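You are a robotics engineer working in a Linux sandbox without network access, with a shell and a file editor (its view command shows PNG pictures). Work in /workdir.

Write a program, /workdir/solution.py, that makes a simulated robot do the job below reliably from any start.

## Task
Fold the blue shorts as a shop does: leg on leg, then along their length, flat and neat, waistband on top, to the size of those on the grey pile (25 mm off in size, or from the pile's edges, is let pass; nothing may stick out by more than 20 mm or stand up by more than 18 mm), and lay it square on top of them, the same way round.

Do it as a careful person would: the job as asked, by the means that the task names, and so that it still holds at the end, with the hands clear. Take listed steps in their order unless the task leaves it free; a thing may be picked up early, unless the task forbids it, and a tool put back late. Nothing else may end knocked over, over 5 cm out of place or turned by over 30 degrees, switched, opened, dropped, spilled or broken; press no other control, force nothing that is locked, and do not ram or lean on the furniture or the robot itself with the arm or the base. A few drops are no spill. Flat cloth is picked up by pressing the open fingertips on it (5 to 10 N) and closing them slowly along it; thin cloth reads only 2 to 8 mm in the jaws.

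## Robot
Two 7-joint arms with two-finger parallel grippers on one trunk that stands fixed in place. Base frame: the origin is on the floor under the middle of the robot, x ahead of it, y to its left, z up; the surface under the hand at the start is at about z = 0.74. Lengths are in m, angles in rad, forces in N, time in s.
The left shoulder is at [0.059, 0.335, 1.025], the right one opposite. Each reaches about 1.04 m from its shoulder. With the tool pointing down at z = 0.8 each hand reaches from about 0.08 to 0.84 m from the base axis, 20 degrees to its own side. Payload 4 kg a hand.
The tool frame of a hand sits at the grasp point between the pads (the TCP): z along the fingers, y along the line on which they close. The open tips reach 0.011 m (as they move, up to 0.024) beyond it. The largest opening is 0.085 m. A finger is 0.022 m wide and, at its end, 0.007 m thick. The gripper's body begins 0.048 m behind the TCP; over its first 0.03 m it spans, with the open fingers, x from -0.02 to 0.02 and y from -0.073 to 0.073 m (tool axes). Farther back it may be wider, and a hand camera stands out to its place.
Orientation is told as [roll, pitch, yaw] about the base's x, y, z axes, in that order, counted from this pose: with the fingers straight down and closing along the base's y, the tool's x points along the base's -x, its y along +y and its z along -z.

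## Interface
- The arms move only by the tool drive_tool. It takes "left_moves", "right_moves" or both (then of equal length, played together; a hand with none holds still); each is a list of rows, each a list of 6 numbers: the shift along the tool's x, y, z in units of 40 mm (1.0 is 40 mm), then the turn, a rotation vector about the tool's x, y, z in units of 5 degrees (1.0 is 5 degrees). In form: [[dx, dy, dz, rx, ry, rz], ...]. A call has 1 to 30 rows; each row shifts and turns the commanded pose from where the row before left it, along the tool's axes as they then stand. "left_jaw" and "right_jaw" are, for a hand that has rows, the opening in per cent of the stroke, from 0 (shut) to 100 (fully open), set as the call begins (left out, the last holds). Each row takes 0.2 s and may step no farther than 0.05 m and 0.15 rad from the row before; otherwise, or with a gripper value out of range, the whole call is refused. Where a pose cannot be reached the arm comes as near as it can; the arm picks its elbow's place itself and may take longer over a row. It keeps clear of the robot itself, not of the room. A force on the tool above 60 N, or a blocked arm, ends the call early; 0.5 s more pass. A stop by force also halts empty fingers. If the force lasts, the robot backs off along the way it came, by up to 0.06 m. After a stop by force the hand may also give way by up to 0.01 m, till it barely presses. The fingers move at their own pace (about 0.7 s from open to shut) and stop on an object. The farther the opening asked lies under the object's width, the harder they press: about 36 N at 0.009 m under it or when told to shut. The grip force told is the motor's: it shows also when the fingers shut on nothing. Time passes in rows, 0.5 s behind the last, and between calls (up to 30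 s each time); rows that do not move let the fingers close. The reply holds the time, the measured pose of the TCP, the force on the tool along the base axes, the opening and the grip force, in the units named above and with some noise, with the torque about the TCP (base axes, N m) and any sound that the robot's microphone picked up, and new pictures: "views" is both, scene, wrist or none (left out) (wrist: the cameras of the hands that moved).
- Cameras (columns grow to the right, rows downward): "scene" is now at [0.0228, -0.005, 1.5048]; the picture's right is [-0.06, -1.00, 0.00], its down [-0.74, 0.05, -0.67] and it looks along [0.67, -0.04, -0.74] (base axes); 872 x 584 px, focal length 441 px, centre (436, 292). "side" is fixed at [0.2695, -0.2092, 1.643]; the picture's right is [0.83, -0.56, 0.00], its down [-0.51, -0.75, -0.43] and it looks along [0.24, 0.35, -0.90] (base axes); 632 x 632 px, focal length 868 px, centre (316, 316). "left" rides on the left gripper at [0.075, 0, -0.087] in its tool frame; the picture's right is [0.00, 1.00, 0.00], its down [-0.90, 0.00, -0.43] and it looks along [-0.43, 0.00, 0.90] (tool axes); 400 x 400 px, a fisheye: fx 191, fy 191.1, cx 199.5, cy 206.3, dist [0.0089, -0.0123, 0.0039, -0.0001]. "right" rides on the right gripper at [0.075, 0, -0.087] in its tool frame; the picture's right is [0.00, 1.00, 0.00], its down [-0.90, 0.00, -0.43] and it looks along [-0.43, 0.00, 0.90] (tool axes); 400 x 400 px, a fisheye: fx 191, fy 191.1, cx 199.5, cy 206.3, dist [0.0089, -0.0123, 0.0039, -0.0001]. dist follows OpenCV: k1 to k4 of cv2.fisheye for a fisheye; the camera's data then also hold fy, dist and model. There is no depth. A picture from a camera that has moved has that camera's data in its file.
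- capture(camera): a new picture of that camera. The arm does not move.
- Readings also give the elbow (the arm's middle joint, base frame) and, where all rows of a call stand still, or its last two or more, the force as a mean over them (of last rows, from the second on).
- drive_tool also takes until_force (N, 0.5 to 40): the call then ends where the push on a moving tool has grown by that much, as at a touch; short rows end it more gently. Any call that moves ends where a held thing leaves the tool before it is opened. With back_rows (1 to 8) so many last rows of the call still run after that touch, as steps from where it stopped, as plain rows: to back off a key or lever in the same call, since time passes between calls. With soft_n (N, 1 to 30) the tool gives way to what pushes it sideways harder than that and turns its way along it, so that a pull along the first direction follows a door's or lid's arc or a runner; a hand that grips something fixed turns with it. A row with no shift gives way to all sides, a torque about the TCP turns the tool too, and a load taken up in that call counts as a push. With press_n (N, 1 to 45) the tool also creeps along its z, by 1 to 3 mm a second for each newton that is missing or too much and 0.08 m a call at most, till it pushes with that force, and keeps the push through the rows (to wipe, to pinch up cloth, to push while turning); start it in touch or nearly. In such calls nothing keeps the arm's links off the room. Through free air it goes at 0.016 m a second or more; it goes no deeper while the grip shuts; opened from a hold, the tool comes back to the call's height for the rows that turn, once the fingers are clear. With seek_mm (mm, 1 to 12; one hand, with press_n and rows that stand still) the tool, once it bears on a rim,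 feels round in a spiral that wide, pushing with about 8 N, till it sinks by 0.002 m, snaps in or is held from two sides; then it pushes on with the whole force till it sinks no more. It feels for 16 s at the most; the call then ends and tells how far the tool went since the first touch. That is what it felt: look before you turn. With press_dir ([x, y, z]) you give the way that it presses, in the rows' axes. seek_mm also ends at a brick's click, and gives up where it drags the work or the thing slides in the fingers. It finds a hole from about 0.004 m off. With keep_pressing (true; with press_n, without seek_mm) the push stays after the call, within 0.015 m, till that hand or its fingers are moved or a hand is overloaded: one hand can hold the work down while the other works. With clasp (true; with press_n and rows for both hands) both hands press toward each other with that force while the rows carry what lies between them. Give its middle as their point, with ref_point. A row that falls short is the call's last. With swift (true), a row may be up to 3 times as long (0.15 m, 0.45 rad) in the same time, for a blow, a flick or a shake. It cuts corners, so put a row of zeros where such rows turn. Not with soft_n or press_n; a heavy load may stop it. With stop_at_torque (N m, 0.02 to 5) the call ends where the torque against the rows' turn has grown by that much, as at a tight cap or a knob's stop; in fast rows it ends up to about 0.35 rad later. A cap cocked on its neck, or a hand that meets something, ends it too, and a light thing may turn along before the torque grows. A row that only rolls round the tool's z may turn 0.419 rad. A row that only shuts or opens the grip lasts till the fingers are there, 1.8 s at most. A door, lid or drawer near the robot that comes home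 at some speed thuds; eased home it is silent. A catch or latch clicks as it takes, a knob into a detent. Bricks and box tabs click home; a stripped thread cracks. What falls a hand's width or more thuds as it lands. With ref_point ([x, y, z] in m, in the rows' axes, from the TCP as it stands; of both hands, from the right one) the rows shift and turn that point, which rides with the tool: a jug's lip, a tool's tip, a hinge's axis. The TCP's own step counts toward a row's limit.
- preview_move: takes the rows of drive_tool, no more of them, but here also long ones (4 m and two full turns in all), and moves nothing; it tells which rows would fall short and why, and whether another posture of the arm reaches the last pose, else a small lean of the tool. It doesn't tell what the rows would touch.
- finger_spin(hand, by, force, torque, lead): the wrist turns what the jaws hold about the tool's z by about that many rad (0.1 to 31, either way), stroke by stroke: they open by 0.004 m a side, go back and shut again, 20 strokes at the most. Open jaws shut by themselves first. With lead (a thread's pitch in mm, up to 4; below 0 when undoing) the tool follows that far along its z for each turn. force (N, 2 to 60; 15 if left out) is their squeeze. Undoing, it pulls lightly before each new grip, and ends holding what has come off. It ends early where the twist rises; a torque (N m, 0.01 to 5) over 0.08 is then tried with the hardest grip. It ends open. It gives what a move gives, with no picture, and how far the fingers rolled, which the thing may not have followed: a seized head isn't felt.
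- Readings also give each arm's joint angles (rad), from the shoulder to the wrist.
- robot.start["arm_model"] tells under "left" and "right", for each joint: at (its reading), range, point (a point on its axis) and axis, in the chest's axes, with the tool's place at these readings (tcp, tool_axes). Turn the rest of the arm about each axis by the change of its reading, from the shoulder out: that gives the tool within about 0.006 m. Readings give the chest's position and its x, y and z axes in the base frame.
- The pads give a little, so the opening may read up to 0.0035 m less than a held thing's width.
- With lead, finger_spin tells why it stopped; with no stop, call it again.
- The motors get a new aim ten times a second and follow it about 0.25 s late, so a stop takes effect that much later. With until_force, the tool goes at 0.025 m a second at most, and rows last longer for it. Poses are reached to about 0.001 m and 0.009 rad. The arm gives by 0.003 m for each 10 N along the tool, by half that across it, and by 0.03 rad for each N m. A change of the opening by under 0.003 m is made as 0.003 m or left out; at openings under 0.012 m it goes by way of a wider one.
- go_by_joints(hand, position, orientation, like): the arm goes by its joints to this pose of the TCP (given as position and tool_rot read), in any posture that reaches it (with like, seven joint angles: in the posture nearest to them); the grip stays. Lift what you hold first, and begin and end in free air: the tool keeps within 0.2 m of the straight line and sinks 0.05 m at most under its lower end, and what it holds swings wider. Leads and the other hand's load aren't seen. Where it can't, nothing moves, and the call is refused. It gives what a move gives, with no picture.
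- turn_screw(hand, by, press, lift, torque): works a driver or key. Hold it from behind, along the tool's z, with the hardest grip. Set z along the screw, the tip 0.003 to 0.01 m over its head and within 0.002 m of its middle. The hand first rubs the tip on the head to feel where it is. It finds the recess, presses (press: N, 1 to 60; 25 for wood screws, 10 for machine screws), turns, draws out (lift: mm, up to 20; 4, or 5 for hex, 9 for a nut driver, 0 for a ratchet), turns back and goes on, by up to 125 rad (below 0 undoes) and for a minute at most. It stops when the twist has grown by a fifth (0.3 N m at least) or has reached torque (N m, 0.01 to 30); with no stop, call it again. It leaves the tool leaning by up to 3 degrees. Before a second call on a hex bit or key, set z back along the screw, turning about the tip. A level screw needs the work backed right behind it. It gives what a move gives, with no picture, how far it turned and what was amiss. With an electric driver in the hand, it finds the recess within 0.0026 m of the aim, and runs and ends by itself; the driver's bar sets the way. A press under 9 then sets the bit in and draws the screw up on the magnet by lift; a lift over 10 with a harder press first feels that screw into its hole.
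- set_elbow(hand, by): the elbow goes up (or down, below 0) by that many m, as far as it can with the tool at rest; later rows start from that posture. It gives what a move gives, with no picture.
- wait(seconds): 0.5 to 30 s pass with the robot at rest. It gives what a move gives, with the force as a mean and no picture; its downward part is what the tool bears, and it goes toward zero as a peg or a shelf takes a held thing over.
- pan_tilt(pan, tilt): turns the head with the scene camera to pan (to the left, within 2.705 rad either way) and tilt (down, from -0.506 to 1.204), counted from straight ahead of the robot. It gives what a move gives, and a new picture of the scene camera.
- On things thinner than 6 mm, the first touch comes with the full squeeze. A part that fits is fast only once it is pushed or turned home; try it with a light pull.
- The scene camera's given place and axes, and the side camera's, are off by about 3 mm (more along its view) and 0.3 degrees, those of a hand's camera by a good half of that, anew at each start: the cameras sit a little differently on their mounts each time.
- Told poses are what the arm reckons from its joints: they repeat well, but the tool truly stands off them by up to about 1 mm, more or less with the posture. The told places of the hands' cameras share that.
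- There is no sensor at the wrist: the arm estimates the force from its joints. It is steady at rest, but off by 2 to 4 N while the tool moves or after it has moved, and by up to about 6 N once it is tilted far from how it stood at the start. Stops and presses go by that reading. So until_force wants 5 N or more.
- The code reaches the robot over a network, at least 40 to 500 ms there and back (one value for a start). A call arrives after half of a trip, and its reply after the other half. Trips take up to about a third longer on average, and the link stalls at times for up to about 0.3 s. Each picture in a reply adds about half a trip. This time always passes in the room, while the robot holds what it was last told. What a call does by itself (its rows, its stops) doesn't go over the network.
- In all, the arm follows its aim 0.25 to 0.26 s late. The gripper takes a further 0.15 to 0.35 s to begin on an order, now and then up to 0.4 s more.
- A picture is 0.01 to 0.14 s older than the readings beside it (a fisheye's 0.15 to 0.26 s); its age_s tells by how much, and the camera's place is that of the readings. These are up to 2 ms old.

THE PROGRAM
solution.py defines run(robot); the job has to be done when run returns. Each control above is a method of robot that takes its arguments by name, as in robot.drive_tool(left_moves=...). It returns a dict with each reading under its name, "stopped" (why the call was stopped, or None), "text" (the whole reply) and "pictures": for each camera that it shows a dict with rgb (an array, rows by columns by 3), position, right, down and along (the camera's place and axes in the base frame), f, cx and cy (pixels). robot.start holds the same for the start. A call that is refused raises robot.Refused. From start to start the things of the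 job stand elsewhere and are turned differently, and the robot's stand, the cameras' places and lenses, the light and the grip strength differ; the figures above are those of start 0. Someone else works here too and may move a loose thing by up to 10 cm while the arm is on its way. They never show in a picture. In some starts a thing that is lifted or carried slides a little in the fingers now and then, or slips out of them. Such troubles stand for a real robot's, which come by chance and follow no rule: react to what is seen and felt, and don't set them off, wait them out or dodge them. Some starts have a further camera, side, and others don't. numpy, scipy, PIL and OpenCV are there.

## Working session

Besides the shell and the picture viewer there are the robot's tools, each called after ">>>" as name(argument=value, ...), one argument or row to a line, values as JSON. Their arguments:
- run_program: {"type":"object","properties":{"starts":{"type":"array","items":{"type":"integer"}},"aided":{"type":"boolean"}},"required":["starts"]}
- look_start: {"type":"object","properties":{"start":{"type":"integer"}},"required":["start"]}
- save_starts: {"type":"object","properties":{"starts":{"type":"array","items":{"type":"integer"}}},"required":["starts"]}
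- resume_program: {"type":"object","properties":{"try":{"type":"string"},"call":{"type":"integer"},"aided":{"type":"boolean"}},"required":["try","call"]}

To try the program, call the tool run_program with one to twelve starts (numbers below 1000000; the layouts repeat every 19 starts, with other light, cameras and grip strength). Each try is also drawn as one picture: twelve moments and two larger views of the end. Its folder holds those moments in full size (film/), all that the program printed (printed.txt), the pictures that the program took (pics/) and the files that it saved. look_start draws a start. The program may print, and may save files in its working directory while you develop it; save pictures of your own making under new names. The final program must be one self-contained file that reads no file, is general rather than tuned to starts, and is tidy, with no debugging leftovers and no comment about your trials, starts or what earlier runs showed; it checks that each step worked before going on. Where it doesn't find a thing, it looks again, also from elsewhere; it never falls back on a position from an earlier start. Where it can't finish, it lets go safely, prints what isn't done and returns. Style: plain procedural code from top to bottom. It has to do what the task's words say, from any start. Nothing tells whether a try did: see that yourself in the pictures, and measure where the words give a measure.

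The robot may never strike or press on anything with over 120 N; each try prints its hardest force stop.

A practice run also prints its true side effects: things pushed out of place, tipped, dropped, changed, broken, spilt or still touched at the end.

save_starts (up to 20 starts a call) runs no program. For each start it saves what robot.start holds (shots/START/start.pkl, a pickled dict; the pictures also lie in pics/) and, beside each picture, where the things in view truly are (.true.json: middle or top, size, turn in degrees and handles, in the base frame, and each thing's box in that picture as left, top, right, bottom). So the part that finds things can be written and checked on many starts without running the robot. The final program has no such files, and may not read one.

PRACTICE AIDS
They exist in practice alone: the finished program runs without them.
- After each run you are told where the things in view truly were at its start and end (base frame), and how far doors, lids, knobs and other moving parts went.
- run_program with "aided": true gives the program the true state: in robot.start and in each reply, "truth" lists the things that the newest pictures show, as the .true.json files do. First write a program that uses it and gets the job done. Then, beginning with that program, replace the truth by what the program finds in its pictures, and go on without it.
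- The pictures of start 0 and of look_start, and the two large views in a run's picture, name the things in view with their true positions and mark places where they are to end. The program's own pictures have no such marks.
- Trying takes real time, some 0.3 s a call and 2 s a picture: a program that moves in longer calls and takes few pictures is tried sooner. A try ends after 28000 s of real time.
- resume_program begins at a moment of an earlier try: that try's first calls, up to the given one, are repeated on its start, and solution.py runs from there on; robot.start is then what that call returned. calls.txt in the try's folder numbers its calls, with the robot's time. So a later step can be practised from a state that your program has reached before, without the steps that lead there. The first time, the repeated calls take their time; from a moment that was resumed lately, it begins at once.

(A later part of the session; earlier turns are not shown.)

>>> run_program(
  starts=[0,19,38,57,76,95],
  aided=true,
)

```text
start 0: the program ran to its end; ended at 82 s after 22 calls; force stops 0; side effects: none; picture: runs/008_start0/film.png
truly, at the start (base frame, m): blue shorts middle [0.492, -0.053, 0.769], its own corners (two of the hem, then the upper outer ends) [[0.429, 0.019, 0.748], [0.402, -0.095, 0.741], [0.562, -0.084, 0.742], [0.478, 0.045, 0.745]], the middle of its top edge [0.581, 0.02, 0.742], 20% lying open; folded grey shorts middle [0.49, -0.463, 0.764], turned -97.0 degrees; folded grey shorts middle [0.483, -0.467, 0.748], turned -100.0 degrees
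truly, at the end (base frame, m): blue shorts middle [0.492, -0.053, 0.769], its own corners (two of the hem, then the upper outer ends) [[0.429, 0.019, 0.748], [0.402, -0.095, 0.741], [0.562, -0.084, 0.742], [0.478, 0.045, 0.745]], the middle of its top edge [0.581, 0.02, 0.742], 20% lying open; folded grey shorts middle [0.49, -0.463, 0.764], turned -97.0 degrees; folded grey shorts middle [0.483, -0.467, 0.748], turned -100.0 degrees

start 19: the program ran to its end; ended at 94 s after 24 calls; force stops 0; side effects: none; picture: runs/008_start19/film.png
truly, at the start (base frame, m): blue shorts middle [0.492, -0.053, 0.769], its own corners (two of the hem, then the upper outer ends) [[0.429, 0.019, 0.748], [0.402, -0.095, 0.741], [0.562, -0.084, 0.742], [0.478, 0.045, 0.745]], the middle of its top edge [0.581, 0.02, 0.742], 20% lying open; folded grey shorts middle [0.49, -0.463, 0.764], turned -97.0 degrees; folded grey shorts middle [0.483, -0.467, 0.748], turned -100.0 degrees
truly, at the end (base frame, m): blue shorts middle [0.492, -0.053, 0.769], its own corners (two of the hem, then the upper outer ends) [[0.429, 0.019, 0.748], [0.402, -0.095, 0.741], [0.562, -0.084, 0.742], [0.478, 0.045, 0.745]], the middle of its top edge [0.581, 0.02, 0.742], 20% lying open; folded grey shorts middle [0.49, -0.463, 0.764], turned -97.0 degrees; folded grey shorts middle [0.483, -0.467, 0.748], turned -100.0 degrees

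start 38: the program ran to its end; ended at 87 s after 22 calls; force stops 0; side effects: none; picture: runs/008_start38/film.png
truly, at the start (base frame, m): blue shorts middle [0.492, -0.053, 0.769], its own corners (two of the hem, then the upper outer ends) [[0.429, 0.019, 0.748], [0.402, -0.095, 0.741], [0.562, -0.084, 0.742], [0.478, 0.045, 0.745]], the middle of its top edge [0.581, 0.02, 0.742], 20% lying open; folded grey shorts middle [0.49, -0.463, 0.764], turned -97.0 degrees; folded grey shorts middle [0.483, -0.467, 0.748], turned -100.0 degrees
truly, at the end (base frame, m): blue shorts middle [0.492, -0.053, 0.769], its own corners (two of the hem, then the upper outer ends) [[0.429, 0.019, 0.748], [0.402, -0.095, 0.741], [0.562, -0.084, 0.742], [0.478, 0.045, 0.745]], the middle of its top edge [0.581, 0.02, 0.742], 20% lying open; folded grey shorts middle [0.49, -0.463, 0.764], turned -97.0 degrees; folded grey shorts middle [0.483, -0.467, 0.748], turned -100.0 degrees

start 57: the program ran to its end; ended at 90 s after 24 calls; force stops 0; side effects: none; picture: runs/008_start57/film.png
truly, at the start (base frame, m): blue shorts middle [0.492, -0.053, 0.769], its own corners (two of the hem, then the upper outer ends) [[0.429, 0.019, 0.748], [0.402, -0.095, 0.741], [0.562, -0.084, 0.742], [0.478, 0.045, 0.745]], the middle of its top edge [0.581, 0.02, 0.742], 20% lying open; folded grey shorts middle [0.49, -0.463, 0.764], turned -97.0 degrees; folded grey shorts middle [0.483, -0.467, 0.748], turned -100.0 degrees
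truly, at the end (base frame, m): blue shorts middle [0.492, -0.053, 0.769], its own corners (two of the hem, then the upper outer ends) [[0.429, 0.019, 0.748], [0.402, -0.095, 0.741], [0.562, -0.084, 0.742], [0.478, 0.045, 0.745]], the middle of its top edge [0.581, 0.02, 0.742], 20% lying open; folded grey shorts middle [0.49, -0.463, 0.764], turned -97.0 degrees; folded grey shorts middle [0.483, -0.467, 0.748], turned -100.0 degrees

start 76: the program ran to its end; ended at 88 s after 22 calls; force stops 0; side effects: none; picture: runs/008_start76/film.png
truly, at the start (base frame, m): blue shorts middle [0.492, -0.053, 0.769], its own corners (two of the hem, then the upper outer ends) [[0.429, 0.019, 0.748], [0.402, -0.095, 0.741], [0.562, -0.084, 0.742], [0.478, 0.045, 0.745]], the middle of its top edge [0.581, 0.02, 0.742], 20% lying open; folded grey shorts middle [0.49, -0.463, 0.764], turned -97.0 degrees; folded grey shorts middle [0.483, -0.467, 0.748], turned -100.0 degrees
truly, at the end (base frame, m): blue shorts middle [0.492, -0.053, 0.769], its own corners (two of the hem, then the upper outer ends) [[0.429, 0.019, 0.748], [0.402, -0.095, 0.741], [0.562, -0.084, 0.742], [0.478, 0.045, 0.745]], the middle of its top edge [0.581, 0.02, 0.742], 20% lying open; folded grey shorts middle [0.49, -0.463, 0.764], turned -97.0 degrees; folded grey shorts middle [0.483, -0.467, 0.748], turned -100.0 degrees

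start 95: the program ran to its end; ended at 68 s after 22 calls; force stops 0; side effects: none; picture: runs/008_start95/film.png
truly, at the start (base frame, m): blue shorts middle [0.492, -0.053, 0.769], its own corners (two of the hem, then the upper outer ends) [[0.429, 0.019, 0.748], [0.402, -0.095, 0.741], [0.562, -0.084, 0.742], [0.478, 0.045, 0.745]], the middle of its top edge [0.581, 0.02, 0.742], 20% lying open; folded grey shorts middle [0.49, -0.463, 0.764], turned -97.0 degrees; folded grey shorts middle [0.483, -0.467, 0.748], turned -100.0 degrees
truly, at the end (base frame, m): blue shorts middle [0.492, -0.053, 0.769], its own corners (two of the hem, then the upper outer ends) [[0.429, 0.019, 0.748], [0.402, -0.095, 0.741], [0.562, -0.084, 0.742], [0.478, 0.045, 0.745]], the middle of its top edge [0.581, 0.02, 0.742], 20% lying open; folded grey shorts middle [0.49, -0.463, 0.764], turned -97.0 degrees; folded grey shorts middle [0.483, -0.467, 0.748], turned -100.0 degrees
```

```bash
cd /workdir; for s in 0 19 38 57 76 95; do echo == $s; grep -v drive runs/008_start$s/log.txt | cut -c1-175 | sed 's/, / /g' | head -17; done
```

```text
== 0
[0|  0.0|   0] start ('l' [-0.13 0.48 -0.69 1.38 0.3 1.39 2.58] [0.25 0.36 1.4]) ('r' [-0.67 0.56 -1.32 1.54 0.55 1.46 2.47] [0.23 -0.48 1.38])
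[1|  5.2|   5] park ('l' [-0.65 0.33 0.09 1.37 -0.03 1.45 0.74] [0.16 0.42 1.42]) ('r' [-1.06 0.37 -0.52 1.36 0.18 1.46 0.54] [0.13 -0.46 1.42])
[2|  8.5|   9] far ('l' [0.24 0.99 -0.01 0.75 0.01 1.35 -0.25] [0.4 0.25 1.26]) ('r' [0.11 1.03 -0.43 0.73 0.38 1.38 -0.39] [0.42 -0.3 1.24])
[3| 11.8|  12] hang ('l' [0.19 0.65 -0.03 0.77 0.0 0.64 -0.2] [0.31 0.29 1.36]) ('r' [0.03 0.69 -0.5 0.76 0.54 0.68 -0.46] [0.33 -0.33 1.35])
[4| 16.5|  17] laid ('l' [1.22 0.18 0.22 2.41 0.78 0.53 -1.69] [0.09 0.26 1.44]) ('r' [0.87 0.19 -0.19 2.4 0.87 0.6 -1.79] [0.12 -0.27 1.44])
[5| 20.6|  21] park ('l' [1.65 -0.6 1.81 1.4 0.58 1.58 0.21] [0.09 0.56 1.38]) ('r' [-0.32 0.35 0.58 1.38 -0.2 1.46 0.89] [0.2 -0.38 1.42])
[6| 23.7|  25] near ('l' [2.06 -0.25 1.82 2.38 0.36 0.74 -0.51] [0.12 0.41 1.43]) ('r' [0.31 0.09 0.21 2.35 -0.02 0.7 -0.09] [0.1 -0.32 1.44])
[7| 28.2|  29] hang2 ('l' [2.78 -0.7 2.05 0.78 0.93 1.05 -0.39] [0.32 0.41 1.35]) ('r' [0.16 0.57 0.28 0.76 -0.25 0.93 0.06] [0.29 -0.3 1.38])
[8| 32.0|  34] park ('l' [1.65 -0.61 1.78 1.4 0.6 1.59 0.2] [0.09 0.56 1.37]) ('r' [-0.43 0.34 0.4 1.37 -0.13 1.46 0.83] [0.19 -0.39 1.42])
[9| 36.4|  38] far ('l' [2.84 -1.12 2.14 0.79 0.86 1.53 -0.34] [0.42 0.43 1.21]) ('r' [0.5 0.99 0.21 0.77 -0.2 1.19 -0.35] [0.37 -0.16 1.26])
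[10| 39.6|  42] hang ('l' [2.78 -0.77 2.05 0.78 1.04 0.89 -0.42] [0.33 0.42 1.33]) ('r' [0.43 0.72 0.16 0.75 -0.23 0.48 -0.25] [0.32 -0.22 1.34])
[11| 43.5|  45] laid ('l' [2.0 -0.23 1.66 2.44 0.57 0.64 -0.78] [0.11 0.41 1.44]) ('r' [1.87 0.46 0.74 2.16 0.47 0.47 -1.61] [0.01 -0.14 1.4])
[12| 47.7|  50] park ('l' [1.63 -0.71 1.63 1.4 0.71 1.66 0.09] [0.09 0.6 1.35]) ('r' [1.64 -0.82 1.46 1.39 0.83 1.77 -0.02] [0.09 -0.63 1.32])
[13| 50.6|  53] near ('l' [1.53 -0.6 1.59 2.31 0.75 0.97 -0.42] [0.06 0.56 1.38]) ('r' [2.78 -0.46 1.88 2.22 0.59 0.87 -1.27] [0.23 -0.38 1.4])
[14| 55.0|  59] hang2 ('l' [2.58 -0.76 1.9 0.75 1.07 1.1 -0.22] [0.31 0.47 1.33]) ('r' [2.94 -0.76 1.95 0.79 1.07 1.0 -0.62] [0.34 -0.37 1.34])
[15| 58.6|  63] park ('l' [1.63 -0.69 1.65 1.4 0.68 1.65 0.11] [0.09 0.59 1.35]) ('r' [1.63 -0.72 1.6 1.4 0.73 1.68 0.08] [0.09 -0.6 1.34])
[16| 62.8|  68]      ! left hand out of reach approached as far as the arm can: row 13 (row 13: joint 1 at its end (1 is at the shoulder); short by 0.01 m and 0.0 rad)
== 19
[0|  0.0|   0] start ('l' [0.15 0.3 -0.42 1.48 0.12 1.4 2.57] [0.18 0.32 1.43]) ('r' [-0.81 0.37 -1.5 1.56 0.37 1.55 2.46] [0.15 -0.44 1.42])
[1|  5.3|   5] park ('l' [-0.47 0.33 0.35 1.38 -0.12 1.46 0.82] [0.18 0.4 1.42]) ('r' [-1.11 0.39 -0.62 1.35 0.23 1.47 0.5] [0.12 -0.47 1.41])
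[3| 11.2|  11] elbow ('l' [0.09 0.7 1.6 1.4 -0.71 1.72 1.39] [0.34 0.32 1.34]) ('r' [-1.43 0.75 -1.52 1.34 0.76 1.71 0.05] [0.09 -0.61 1.34])
[4| 15.4|  15] far ('l' [0.6 1.22 1.43 0.8 -1.25 1.66 0.2] [0.4 0.12 1.16]) ('r' [-0.04 1.15 -1.06 0.74 0.95 1.52 -0.59] [0.44 -0.35 1.2])
[5| 18.7|  18] hang ('l' [0.64 0.9 1.56 0.8 -1.56 1.04 0.3] [0.33 0.14 1.28]) ('r' [-0.12 0.83 -1.13 0.74 1.18 0.86 -0.66] [0.36 -0.38 1.31])
[6| 25.3|  25] laid ('l' [2.09 0.38 1.36 2.43 -0.04 0.37 -0.76] [-0.01 0.18 1.41]) ('r' [0.22 0.32 -0.98 2.38 1.07 0.82 -2.03] [0.19 -0.31 1.42])
[7| 30.4|  31] park ('l' [1.98 -0.36 2.56 1.39 0.19 1.45 0.58] [0.13 0.46 1.42]) ('r' [-0.7 0.33 0.01 1.37 0.0 1.45 0.71] [0.16 -0.42 1.42])
[8| 33.5|  35] near ('l' [2.45 -0.11 2.35 2.37 0.12 0.7 -0.18] [0.1 0.34 1.44]) ('r' [-0.17 0.11 -0.31 2.34 0.06 0.71 -0.19] [0.1 -0.34 1.44])
[9| 37.4|  39] hang2 ('l' [2.86 -0.63 2.37 0.77 0.62 0.98 -0.27] [0.3 0.38 1.37]) ('r' [-0.07 0.59 -0.29 0.73 0.24 0.94 -0.14] [0.29 -0.35 1.38])
[10| 40.7|  43] park ('l' [1.82 -0.42 2.27 1.39 0.31 1.48 0.46] [0.12 0.49 1.41]) ('r' [-0.9 0.34 -0.27 1.36 0.09 1.45 0.63] [0.14 -0.44 1.42])
[11| 45.2|  47] far ('l' [2.9 -1.05 2.43 0.78 0.61 1.46 -0.24] [0.42 0.4 1.24]) ('r' [0.34 1.01 -0.27 0.76 0.25 1.19 -0.54] [0.4 -0.22 1.25])
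[12| 48.5|  51] hang ('l' [2.86 -0.69 2.39 0.78 0.7 0.8 -0.31] [0.32 0.39 1.35]) ('r' [0.27 0.74 -0.28 0.74 0.36 0.49 -0.55] [0.33 -0.26 1.34])
[13| 53.3|  56] laid ('l' [2.35 -0.06 2.18 2.44 0.24 0.56 -0.37] [0.08 0.33 1.45]) ('r' [1.52 0.4 0.27 2.15 0.82 0.6 -1.97] [0.07 -0.17 1.41])
[14| 57.2|  61] park ('l' [1.92 -0.38 2.45 1.39 0.23 1.46 0.54] [0.13 0.47 1.42]) ('r' [1.64 -0.65 1.72 1.39 0.64 1.63 0.16] [0.09 -0.58 1.36])
[15| 60.6|  65] near ('l' [1.94 -0.18 2.4 2.3 0.18 0.71 0.33] [0.1 0.39 1.44]) ('r' [2.85 -0.37 2.04 2.22 0.46 0.81 -1.12] [0.21 -0.36 1.42])
[16| 65.1|  69] hang2 ('l' [2.67 -0.64 2.38 0.75 0.62 0.98 -0.08] [0.29 0.43 1.36]) ('r' [2.97 -0.72 2.1 0.8 0.92 0.95 -0.59] [0.33 -0.36 1.35])
[17| 69.4|  73] park ('l' [1.82 -0.41 2.27 1.4 0.31 1.47 0.47] [0.12 0.48 1.41]) ('r' [1.65 -0.61 1.78 1.4 0.6 1.6 0.19] [0.09 -0.56 1.37])
== 38
[0|  0.0|   0] start ('l' [0.12 0.32 -0.52 1.34 0.16 1.52 2.52] [0.19 0.32 1.42]) ('r' [-0.5 0.51 -1.12 1.44 0.46 1.48 2.53] [0.23 -0.43 1.4])
[1|  5.4|   5] park ('l' [-0.52 0.33 0.27 1.37 -0.09 1.45 0.79] [0.18 0.4 1.42]) ('r' [-0.94 0.35 -0.34 1.36 0.11 1.44 0.61] [0.14 -0.45 1.42])
[2|  9.0|   9] far ('l' [0.28 0.98 0.12 0.76 -0.1 1.34 -0.19] [0.4 0.24 1.26]) ('r' [0.14 1.0 -0.31 0.77 0.27 1.34 -0.35] [0.41 -0.29 1.25])
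[3| 12.4|  12] hang ('l' [0.25 0.65 0.1 0.78 -0.12 0.63 -0.14] [0.31 0.27 1.36]) ('r' [0.08 0.67 -0.33 0.77 0.34 0.65 -0.37] [0.32 -0.31 1.36])
[4| 16.9|  18] laid ('l' [1.09 0.29 0.2 2.16 0.37 0.79 -1.17] [0.12 0.22 1.43]) ('r' [0.65 0.32 -0.35 2.15 0.56 0.86 -1.39] [0.17 -0.26 1.42])
[5| 20.4|  22] park ('l' [-0.18 0.39 0.82 1.38 -0.28 1.49 0.98] [0.22 0.37 1.41]) ('r' [-0.56 0.33 0.22 1.38 -0.07 1.44 0.78] [0.17 -0.41 1.42])
[6| 23.5|  25] near ('l' [0.64 0.3 0.65 2.16 -0.17 0.98 0.12] [0.17 0.26 1.43]) ('r' [0.07 0.28 -0.06 2.15 0.02 0.96 -0.15] [0.17 -0.33 1.43])
[7| 28.1|  30] hang2 ('l' [0.31 0.6 0.66 0.78 -0.57 0.97 0.19] [0.29 0.26 1.37]) ('r' [0.04 0.56 -0.02 0.76 -0.0 0.91 -0.04] [0.28 -0.33 1.38])
[8| 31.2|  33] park ('l' [-0.19 0.38 0.8 1.39 -0.28 1.48 0.97] [0.22 0.37 1.41]) ('r' [-0.66 0.33 0.08 1.37 -0.03 1.44 0.74] [0.16 -0.42 1.42])
[9| 35.7|  37] far ('l' [0.22 1.02 0.63 0.78 -0.53 1.46 0.22] [0.41 0.26 1.24]) ('r' [0.43 0.99 -0.04 0.78 0.03 1.16 -0.45] [0.38 -0.19 1.26])
[10| 39.1|  41] hang ('l' [0.27 0.66 0.63 0.78 -0.63 0.8 0.25] [0.31 0.27 1.36]) ('r' [0.35 0.72 -0.04 0.76 0.03 0.46 -0.39] [0.32 -0.24 1.34])
[11| 43.9|  45] laid ('l' [0.8 0.31 0.77 2.17 -0.16 0.92 0.07] [0.16 0.24 1.42]) ('r' [1.56 0.4 0.32 2.15 0.79 0.58 -1.94] [0.07 -0.16 1.41])
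[12| 48.0|  49] park ('l' [-0.1 0.41 0.94 1.39 -0.33 1.5 1.02] [0.23 0.36 1.41]) ('r' [1.64 -0.66 1.7 1.4 0.65 1.62 0.14] [0.09 -0.58 1.36])
[13| 51.8|  53] near ('l' [0.22 0.33 0.87 2.17 -0.28 0.93 0.82] [0.2 0.31 1.42]) ('r' [2.86 -0.4 2.03 2.2 0.48 0.85 -1.14] [0.22 -0.36 1.41])
[14| 56.3|  58] hang2 ('l' [0.16 0.64 0.82 0.74 -0.72 1.03 0.43] [0.31 0.3 1.36]) ('r' [2.96 -0.71 2.09 0.81 0.93 0.94 -0.58] [0.33 -0.36 1.35])
[15| 59.9|  62] park ('l' [-0.11 0.4 0.93 1.4 -0.32 1.49 1.02] [0.23 0.36 1.41]) ('r' [1.63 -0.63 1.74 1.4 0.61 1.6 0.18] [0.09 -0.57 1.37])
[16| 64.1|  66] far ('l' [0.53 1.04 0.72 0.77 -0.63 1.4 -0.04] [0.38 0.15 1.23]) ('r' [2.99 -1.12 2.15 0.8 0.87 1.49 -0.49] [0.43 -0.37 1.21])
== 57
[0|  0.0|   0] start ('l' [-0.03 0.58 -0.73 1.29 0.38 1.41 2.47] [0.29 0.34 1.38]) ('r' [-0.69 0.55 -1.36 1.45 0.53 1.57 2.5] [0.22 -0.47 1.39])
[1|  5.2|   5] park ('l' [-0.67 0.33 0.06 1.38 -0.02 1.44 0.73] [0.16 0.42 1.42]) ('r' [-1.06 0.38 -0.54 1.36 0.19 1.46 0.53] [0.13 -0.47 1.42])
[3| 11.6|  11] elbow ('l' [-1.43 0.72 -1.47 1.34 0.71 1.67 0.08] [0.09 0.6 1.35]) ('r' [-1.43 0.75 -1.52 1.35 0.76 1.7 0.04] [0.09 -0.61 1.34])
[4| 14.8|  14] far ('l' [-0.04 1.15 -1.03 0.74 0.92 1.5 -0.59] [0.44 0.35 1.2]) ('r' [-0.04 1.16 -1.07 0.73 0.96 1.52 -0.6] [0.44 -0.35 1.2])
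[5| 18.3|  18] hang ('l' [-0.13 0.82 -1.1 0.75 1.16 0.84 -0.67] [0.36 0.38 1.32]) ('r' [-0.13 0.83 -1.14 0.75 1.2 0.85 -0.68] [0.36 -0.38 1.31])
[6| 22.8|  24] laid ('l' [0.14 0.53 -1.08 2.13 0.86 1.11 -1.74] [0.27 0.31 1.39]) ('r' [0.12 0.56 -1.13 2.13 0.88 1.15 -1.77] [0.28 -0.31 1.38])
[7| 26.0|  28] park ('l' [-1.42 0.85 -1.67 1.35 0.87 1.79 -0.04] [0.09 0.64 1.31]) ('r' [-1.41 0.9 -1.74 1.34 0.92 1.84 -0.08] [0.1 -0.65 1.29])
[8| 28.3|  31] near ('l' [-0.78 0.74 -1.4 2.12 0.66 1.23 -0.99] [0.25 0.53 1.34]) ('r' [-0.78 0.75 -1.42 2.12 0.67 1.23 -1.0] [0.25 -0.54 1.34])
[9| 32.8|  35] hang2 ('l' [-0.32 0.77 -1.24 0.73 1.11 1.12 -0.44] [0.33 0.43 1.33]) ('r' [-0.33 0.76 -1.24 0.74 1.11 1.12 -0.45] [0.33 -0.43 1.33])
[10| 36.5|  39] park ('l' [-1.43 0.74 -1.51 1.34 0.74 1.7 0.06] [0.09 0.61 1.34]) ('r' [-1.42 0.76 -1.52 1.34 0.76 1.71 0.05] [0.09 -0.61 1.34])
[11| 41.0|  44] far ('l' [-0.27 1.17 -1.1 0.74 0.96 1.58 -0.38] [0.43 0.44 1.2]) ('r' [0.17 1.15 -1.01 0.75 0.95 1.34 -0.79] [0.44 -0.27 1.2])
[12| 44.3|  47] hang ('l' [-0.32 0.82 -1.2 0.74 1.19 0.95 -0.47] [0.35 0.43 1.32]) ('r' [0.07 0.88 -1.04 0.72 1.23 0.67 -0.88] [0.38 -0.32 1.3])
[13| 48.2|  51] laid ('l' [-0.71 0.65 -1.33 2.12 0.68 1.16 -1.0] [0.24 0.5 1.36]) ('r' [0.65 0.59 -0.94 2.12 1.26 1.11 -2.38] [0.25 -0.2 1.38])
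[14| 53.6|  57] park ('l' [-1.43 0.8 -1.6 1.35 0.81 1.74 0.0] [0.09 0.62 1.32]) ('r' [-1.39 0.95 -1.82 1.35 0.98 1.9 -0.13] [0.11 -0.66 1.28])
[15| 56.6|  61] near ('l' [-1.4 0.82 -1.52 2.12 0.78 1.26 -0.52] [0.1 0.63 1.32]) ('r' [-0.28 0.57 -1.29 2.14 0.67 0.97 -1.4] [0.27 -0.4 1.38])
[16| 60.2|  65] hang2 ('l' [-0.5 0.8 -1.31 0.69 1.19 1.16 -0.24] [0.32 0.48 1.32]) ('r' [-0.13 0.78 -1.2 0.74 1.12 1.04 -0.64] [0.35 -0.38 1.33])
[17| 63.7|  69] park ('l' [-1.44 0.76 -1.55 1.35 0.78 1.71 0.03] [0.09 0.62 1.33]) ('r' [-1.44 0.77 -1.55 1.35 0.77 1.71 0.04] [0.09 -0.62 1.33])
== 76
[0|  0.0|   0] start ('l' [0.1 0.56 -0.53 1.29 0.27 1.37 2.53] [0.28 0.32 1.38]) ('r' [-0.44 0.56 -1.07 1.53 0.5 1.35 2.46] [0.26 -0.43 1.38])
[1|  5.3|   5] park ('l' [-0.54 0.33 0.26 1.37 -0.09 1.45 0.79] [0.18 0.41 1.42]) ('r' [-0.93 0.35 -0.32 1.36 0.1 1.45 0.61] [0.14 -0.45 1.42])
[2|  8.9|   8] far ('l' [0.27 0.98 0.11 0.76 -0.09 1.34 -0.2] [0.4 0.24 1.26]) ('r' [0.14 1.0 -0.3 0.76 0.26 1.35 -0.35] [0.41 -0.29 1.25])
[3| 11.5|  11] hang ('l' [0.24 0.65 0.09 0.77 -0.11 0.65 -0.15] [0.31 0.28 1.36]) ('r' [0.09 0.67 -0.32 0.76 0.34 0.66 -0.36] [0.32 -0.31 1.36])
[4| 15.8|  16] laid ('l' [1.37 0.22 0.45 2.31 0.48 0.61 -1.32] [0.08 0.24 1.43]) ('r' [0.9 0.22 -0.1 2.29 0.64 0.68 -1.51] [0.12 -0.26 1.44])
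[5| 19.8|  20] park ('l' [1.68 -0.54 1.92 1.4 0.51 1.55 0.27] [0.1 0.54 1.39]) ('r' [-0.35 0.34 0.52 1.38 -0.17 1.46 0.87] [0.19 -0.39 1.42])
[6| 23.1|  24] near ('l' [2.24 -0.32 1.96 2.3 0.38 0.85 -0.54] [0.15 0.42 1.43]) ('r' [0.29 0.16 0.2 2.28 -0.04 0.8 -0.07] [0.13 -0.32 1.44])
[7| 27.6|  28] hang2 ('l' [2.78 -0.7 2.06 0.78 0.92 1.06 -0.38] [0.32 0.41 1.35]) ('r' [0.13 0.57 0.22 0.75 -0.2 0.94 0.04] [0.29 -0.31 1.38])
[8| 31.2|  32] park ('l' [1.64 -0.61 1.78 1.4 0.59 1.59 0.2] [0.09 0.56 1.37]) ('r' [-0.48 0.33 0.35 1.38 -0.12 1.45 0.82] [0.18 -0.4 1.42])
[9| 35.4|  36] far ('l' [2.84 -1.12 2.15 0.78 0.86 1.53 -0.33] [0.43 0.43 1.21]) ('r' [0.49 0.99 0.18 0.77 -0.17 1.18 -0.36] [0.37 -0.17 1.25])
[10| 38.8|  40] hang ('l' [2.79 -0.77 2.06 0.77 1.03 0.89 -0.42] [0.34 0.42 1.33]) ('r' [0.41 0.73 0.13 0.74 -0.2 0.48 -0.26] [0.32 -0.22 1.34])
[11| 43.7|  46] laid ('l' [2.25 -0.38 1.84 2.3 0.58 0.87 -0.81] [0.16 0.44 1.42]) ('r' [1.81 0.44 0.66 2.16 0.53 0.48 -1.68] [0.02 -0.15 1.4])
[12| 47.4|  51] park ('l' [1.64 -0.68 1.68 1.4 0.67 1.65 0.13] [0.09 0.59 1.36]) ('r' [1.64 -0.79 1.52 1.39 0.79 1.74 0.02] [0.09 -0.62 1.33])
[13| 50.8|  54] near ('l' [1.53 -0.54 1.63 2.31 0.7 0.94 -0.36] [0.06 0.54 1.39]) ('r' [2.79 -0.43 1.92 2.22 0.55 0.85 -1.22] [0.23 -0.38 1.41])
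[14| 54.9|  58] hang2 ('l' [2.59 -0.74 1.96 0.75 1.03 1.09 -0.21] [0.31 0.47 1.34]) ('r' [2.95 -0.74 2.0 0.79 1.01 0.98 -0.6] [0.34 -0.37 1.34])
[15| 58.7|  61] park ('l' [1.63 -0.65 1.7 1.4 0.65 1.62 0.15] [0.09 0.58 1.36]) ('r' [1.63 -0.69 1.65 1.4 0.69 1.65 0.11] [0.09 -0.59 1.35])
[16| 64.0|  68]      ! left hand out of reach approached as far as the arm can: row 13 (row 13: joint 1 at its end (1 is at the shoulder); short by 0.011 m and 0.0 rad)
== 95
[0|  0.0|   0] start ('l' [0.04 0.42 -0.72 1.42 0.28 1.4 2.37] [0.23 0.33 1.41]) ('r' [-0.76 0.69 -1.5 1.63 0.69 1.48 2.34] [0.24 -0.52 1.35])
[1|  2.8|   3] park ('l' [-0.65 0.33 0.1 1.37 -0.04 1.45 0.74] [0.17 0.42 1.42]) ('r' [-1.18 0.41 -0.73 1.36 0.27 1.47 0.46] [0.12 -0.49 1.41])
[2|  4.8|   5] far ('l' [0.24 0.99 -0.01 0.76 0.01 1.34 -0.24] [0.4 0.25 1.26]) ('r' [0.06 1.04 -0.58 0.75 0.51 1.39 -0.45] [0.42 -0.31 1.24])
[3|  7.2|   7] hang ('l' [0.19 0.65 -0.03 0.76 0.0 0.65 -0.2] [0.31 0.29 1.36]) ('r' [-0.01 0.71 -0.61 0.75 0.64 0.71 -0.49] [0.33 -0.34 1.35])
[4| 11.4|  12] laid ('l' [1.23 0.18 0.22 2.42 0.81 0.53 -1.72] [0.09 0.26 1.44]) ('r' [0.7 0.2 -0.4 2.4 0.93 0.64 -1.87] [0.13 -0.28 1.44])
[5| 16.2|  17] park ('l' [1.64 -0.63 1.74 1.4 0.62 1.61 0.18] [0.09 0.57 1.37]) ('r' [-0.45 0.33 0.38 1.39 -0.13 1.45 0.83] [0.18 -0.39 1.42])
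[6| 19.0|  20] near ('l' [2.03 -0.28 1.76 2.38 0.4 0.75 -0.56] [0.12 0.42 1.43]) ('r' [0.13 0.09 0.02 2.35 -0.0 0.7 -0.11] [0.1 -0.33 1.44])
[7| 23.4|  24] hang2 ('l' [2.77 -0.7 2.04 0.79 0.93 1.05 -0.39] [0.31 0.41 1.35]) ('r' [0.06 0.56 0.05 0.76 -0.06 0.92 -0.02] [0.28 -0.32 1.38])
[8| 25.2|  26] park ('l' [1.64 -0.61 1.78 1.4 0.58 1.58 0.2] [0.09 0.56 1.37]) ('r' [-0.62 0.32 0.15 1.38 -0.06 1.44 0.77] [0.17 -0.41 1.42])
[9| 28.3|  29] far ('l' [2.84 -1.12 2.15 0.79 0.86 1.52 -0.34] [0.42 0.43 1.21]) ('r' [0.44 0.99 0.0 0.78 -0.01 1.17 -0.43] [0.38 -0.19 1.26])
[10| 31.5|  32] hang ('l' [2.78 -0.77 2.05 0.77 1.04 0.9 -0.42] [0.34 0.42 1.33]) ('r' [0.36 0.72 -0.01 0.74 -0.01 0.47 -0.36] [0.32 -0.24 1.34])
[11| 36.0|  37] laid ('l' [2.01 -0.24 1.66 2.43 0.57 0.65 -0.78] [0.11 0.41 1.44]) ('r' [1.65 0.42 0.44 2.15 0.72 0.55 -1.86] [0.05 -0.16 1.41])
[12| 40.0|  41] park ('l' [1.63 -0.72 1.59 1.4 0.73 1.68 0.08] [0.09 0.6 1.34]) ('r' [1.63 -0.71 1.62 1.4 0.71 1.67 0.09] [0.09 -0.6 1.35])
[13| 43.2|  45] near ('l' [1.54 -0.63 1.57 2.3 0.77 1.0 -0.45] [0.06 0.57 1.37]) ('r' [2.83 -0.38 2.01 2.22 0.49 0.81 -1.14] [0.21 -0.36 1.42])
[14| 47.0|  49] hang2 ('l' [2.58 -0.77 1.86 0.74 1.12 1.13 -0.23] [0.31 0.47 1.33]) ('r' [2.95 -0.72 2.07 0.81 0.94 0.95 -0.59] [0.33 -0.37 1.35])
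[15| 49.1|  52] park ('l' [1.63 -0.7 1.63 1.4 0.7 1.66 0.1] [0.09 0.6 1.35]) ('r' [1.63 -0.63 1.75 1.4 0.61 1.6 0.18] [0.09 -0.57 1.37])
[16| 53.4|  56]      ! left hand out of reach approached as far as the arm can: row 7 (row 7: joint 1 at its end (1 is at the shoulder); short by 0.01 m and 0.0 rad)
```

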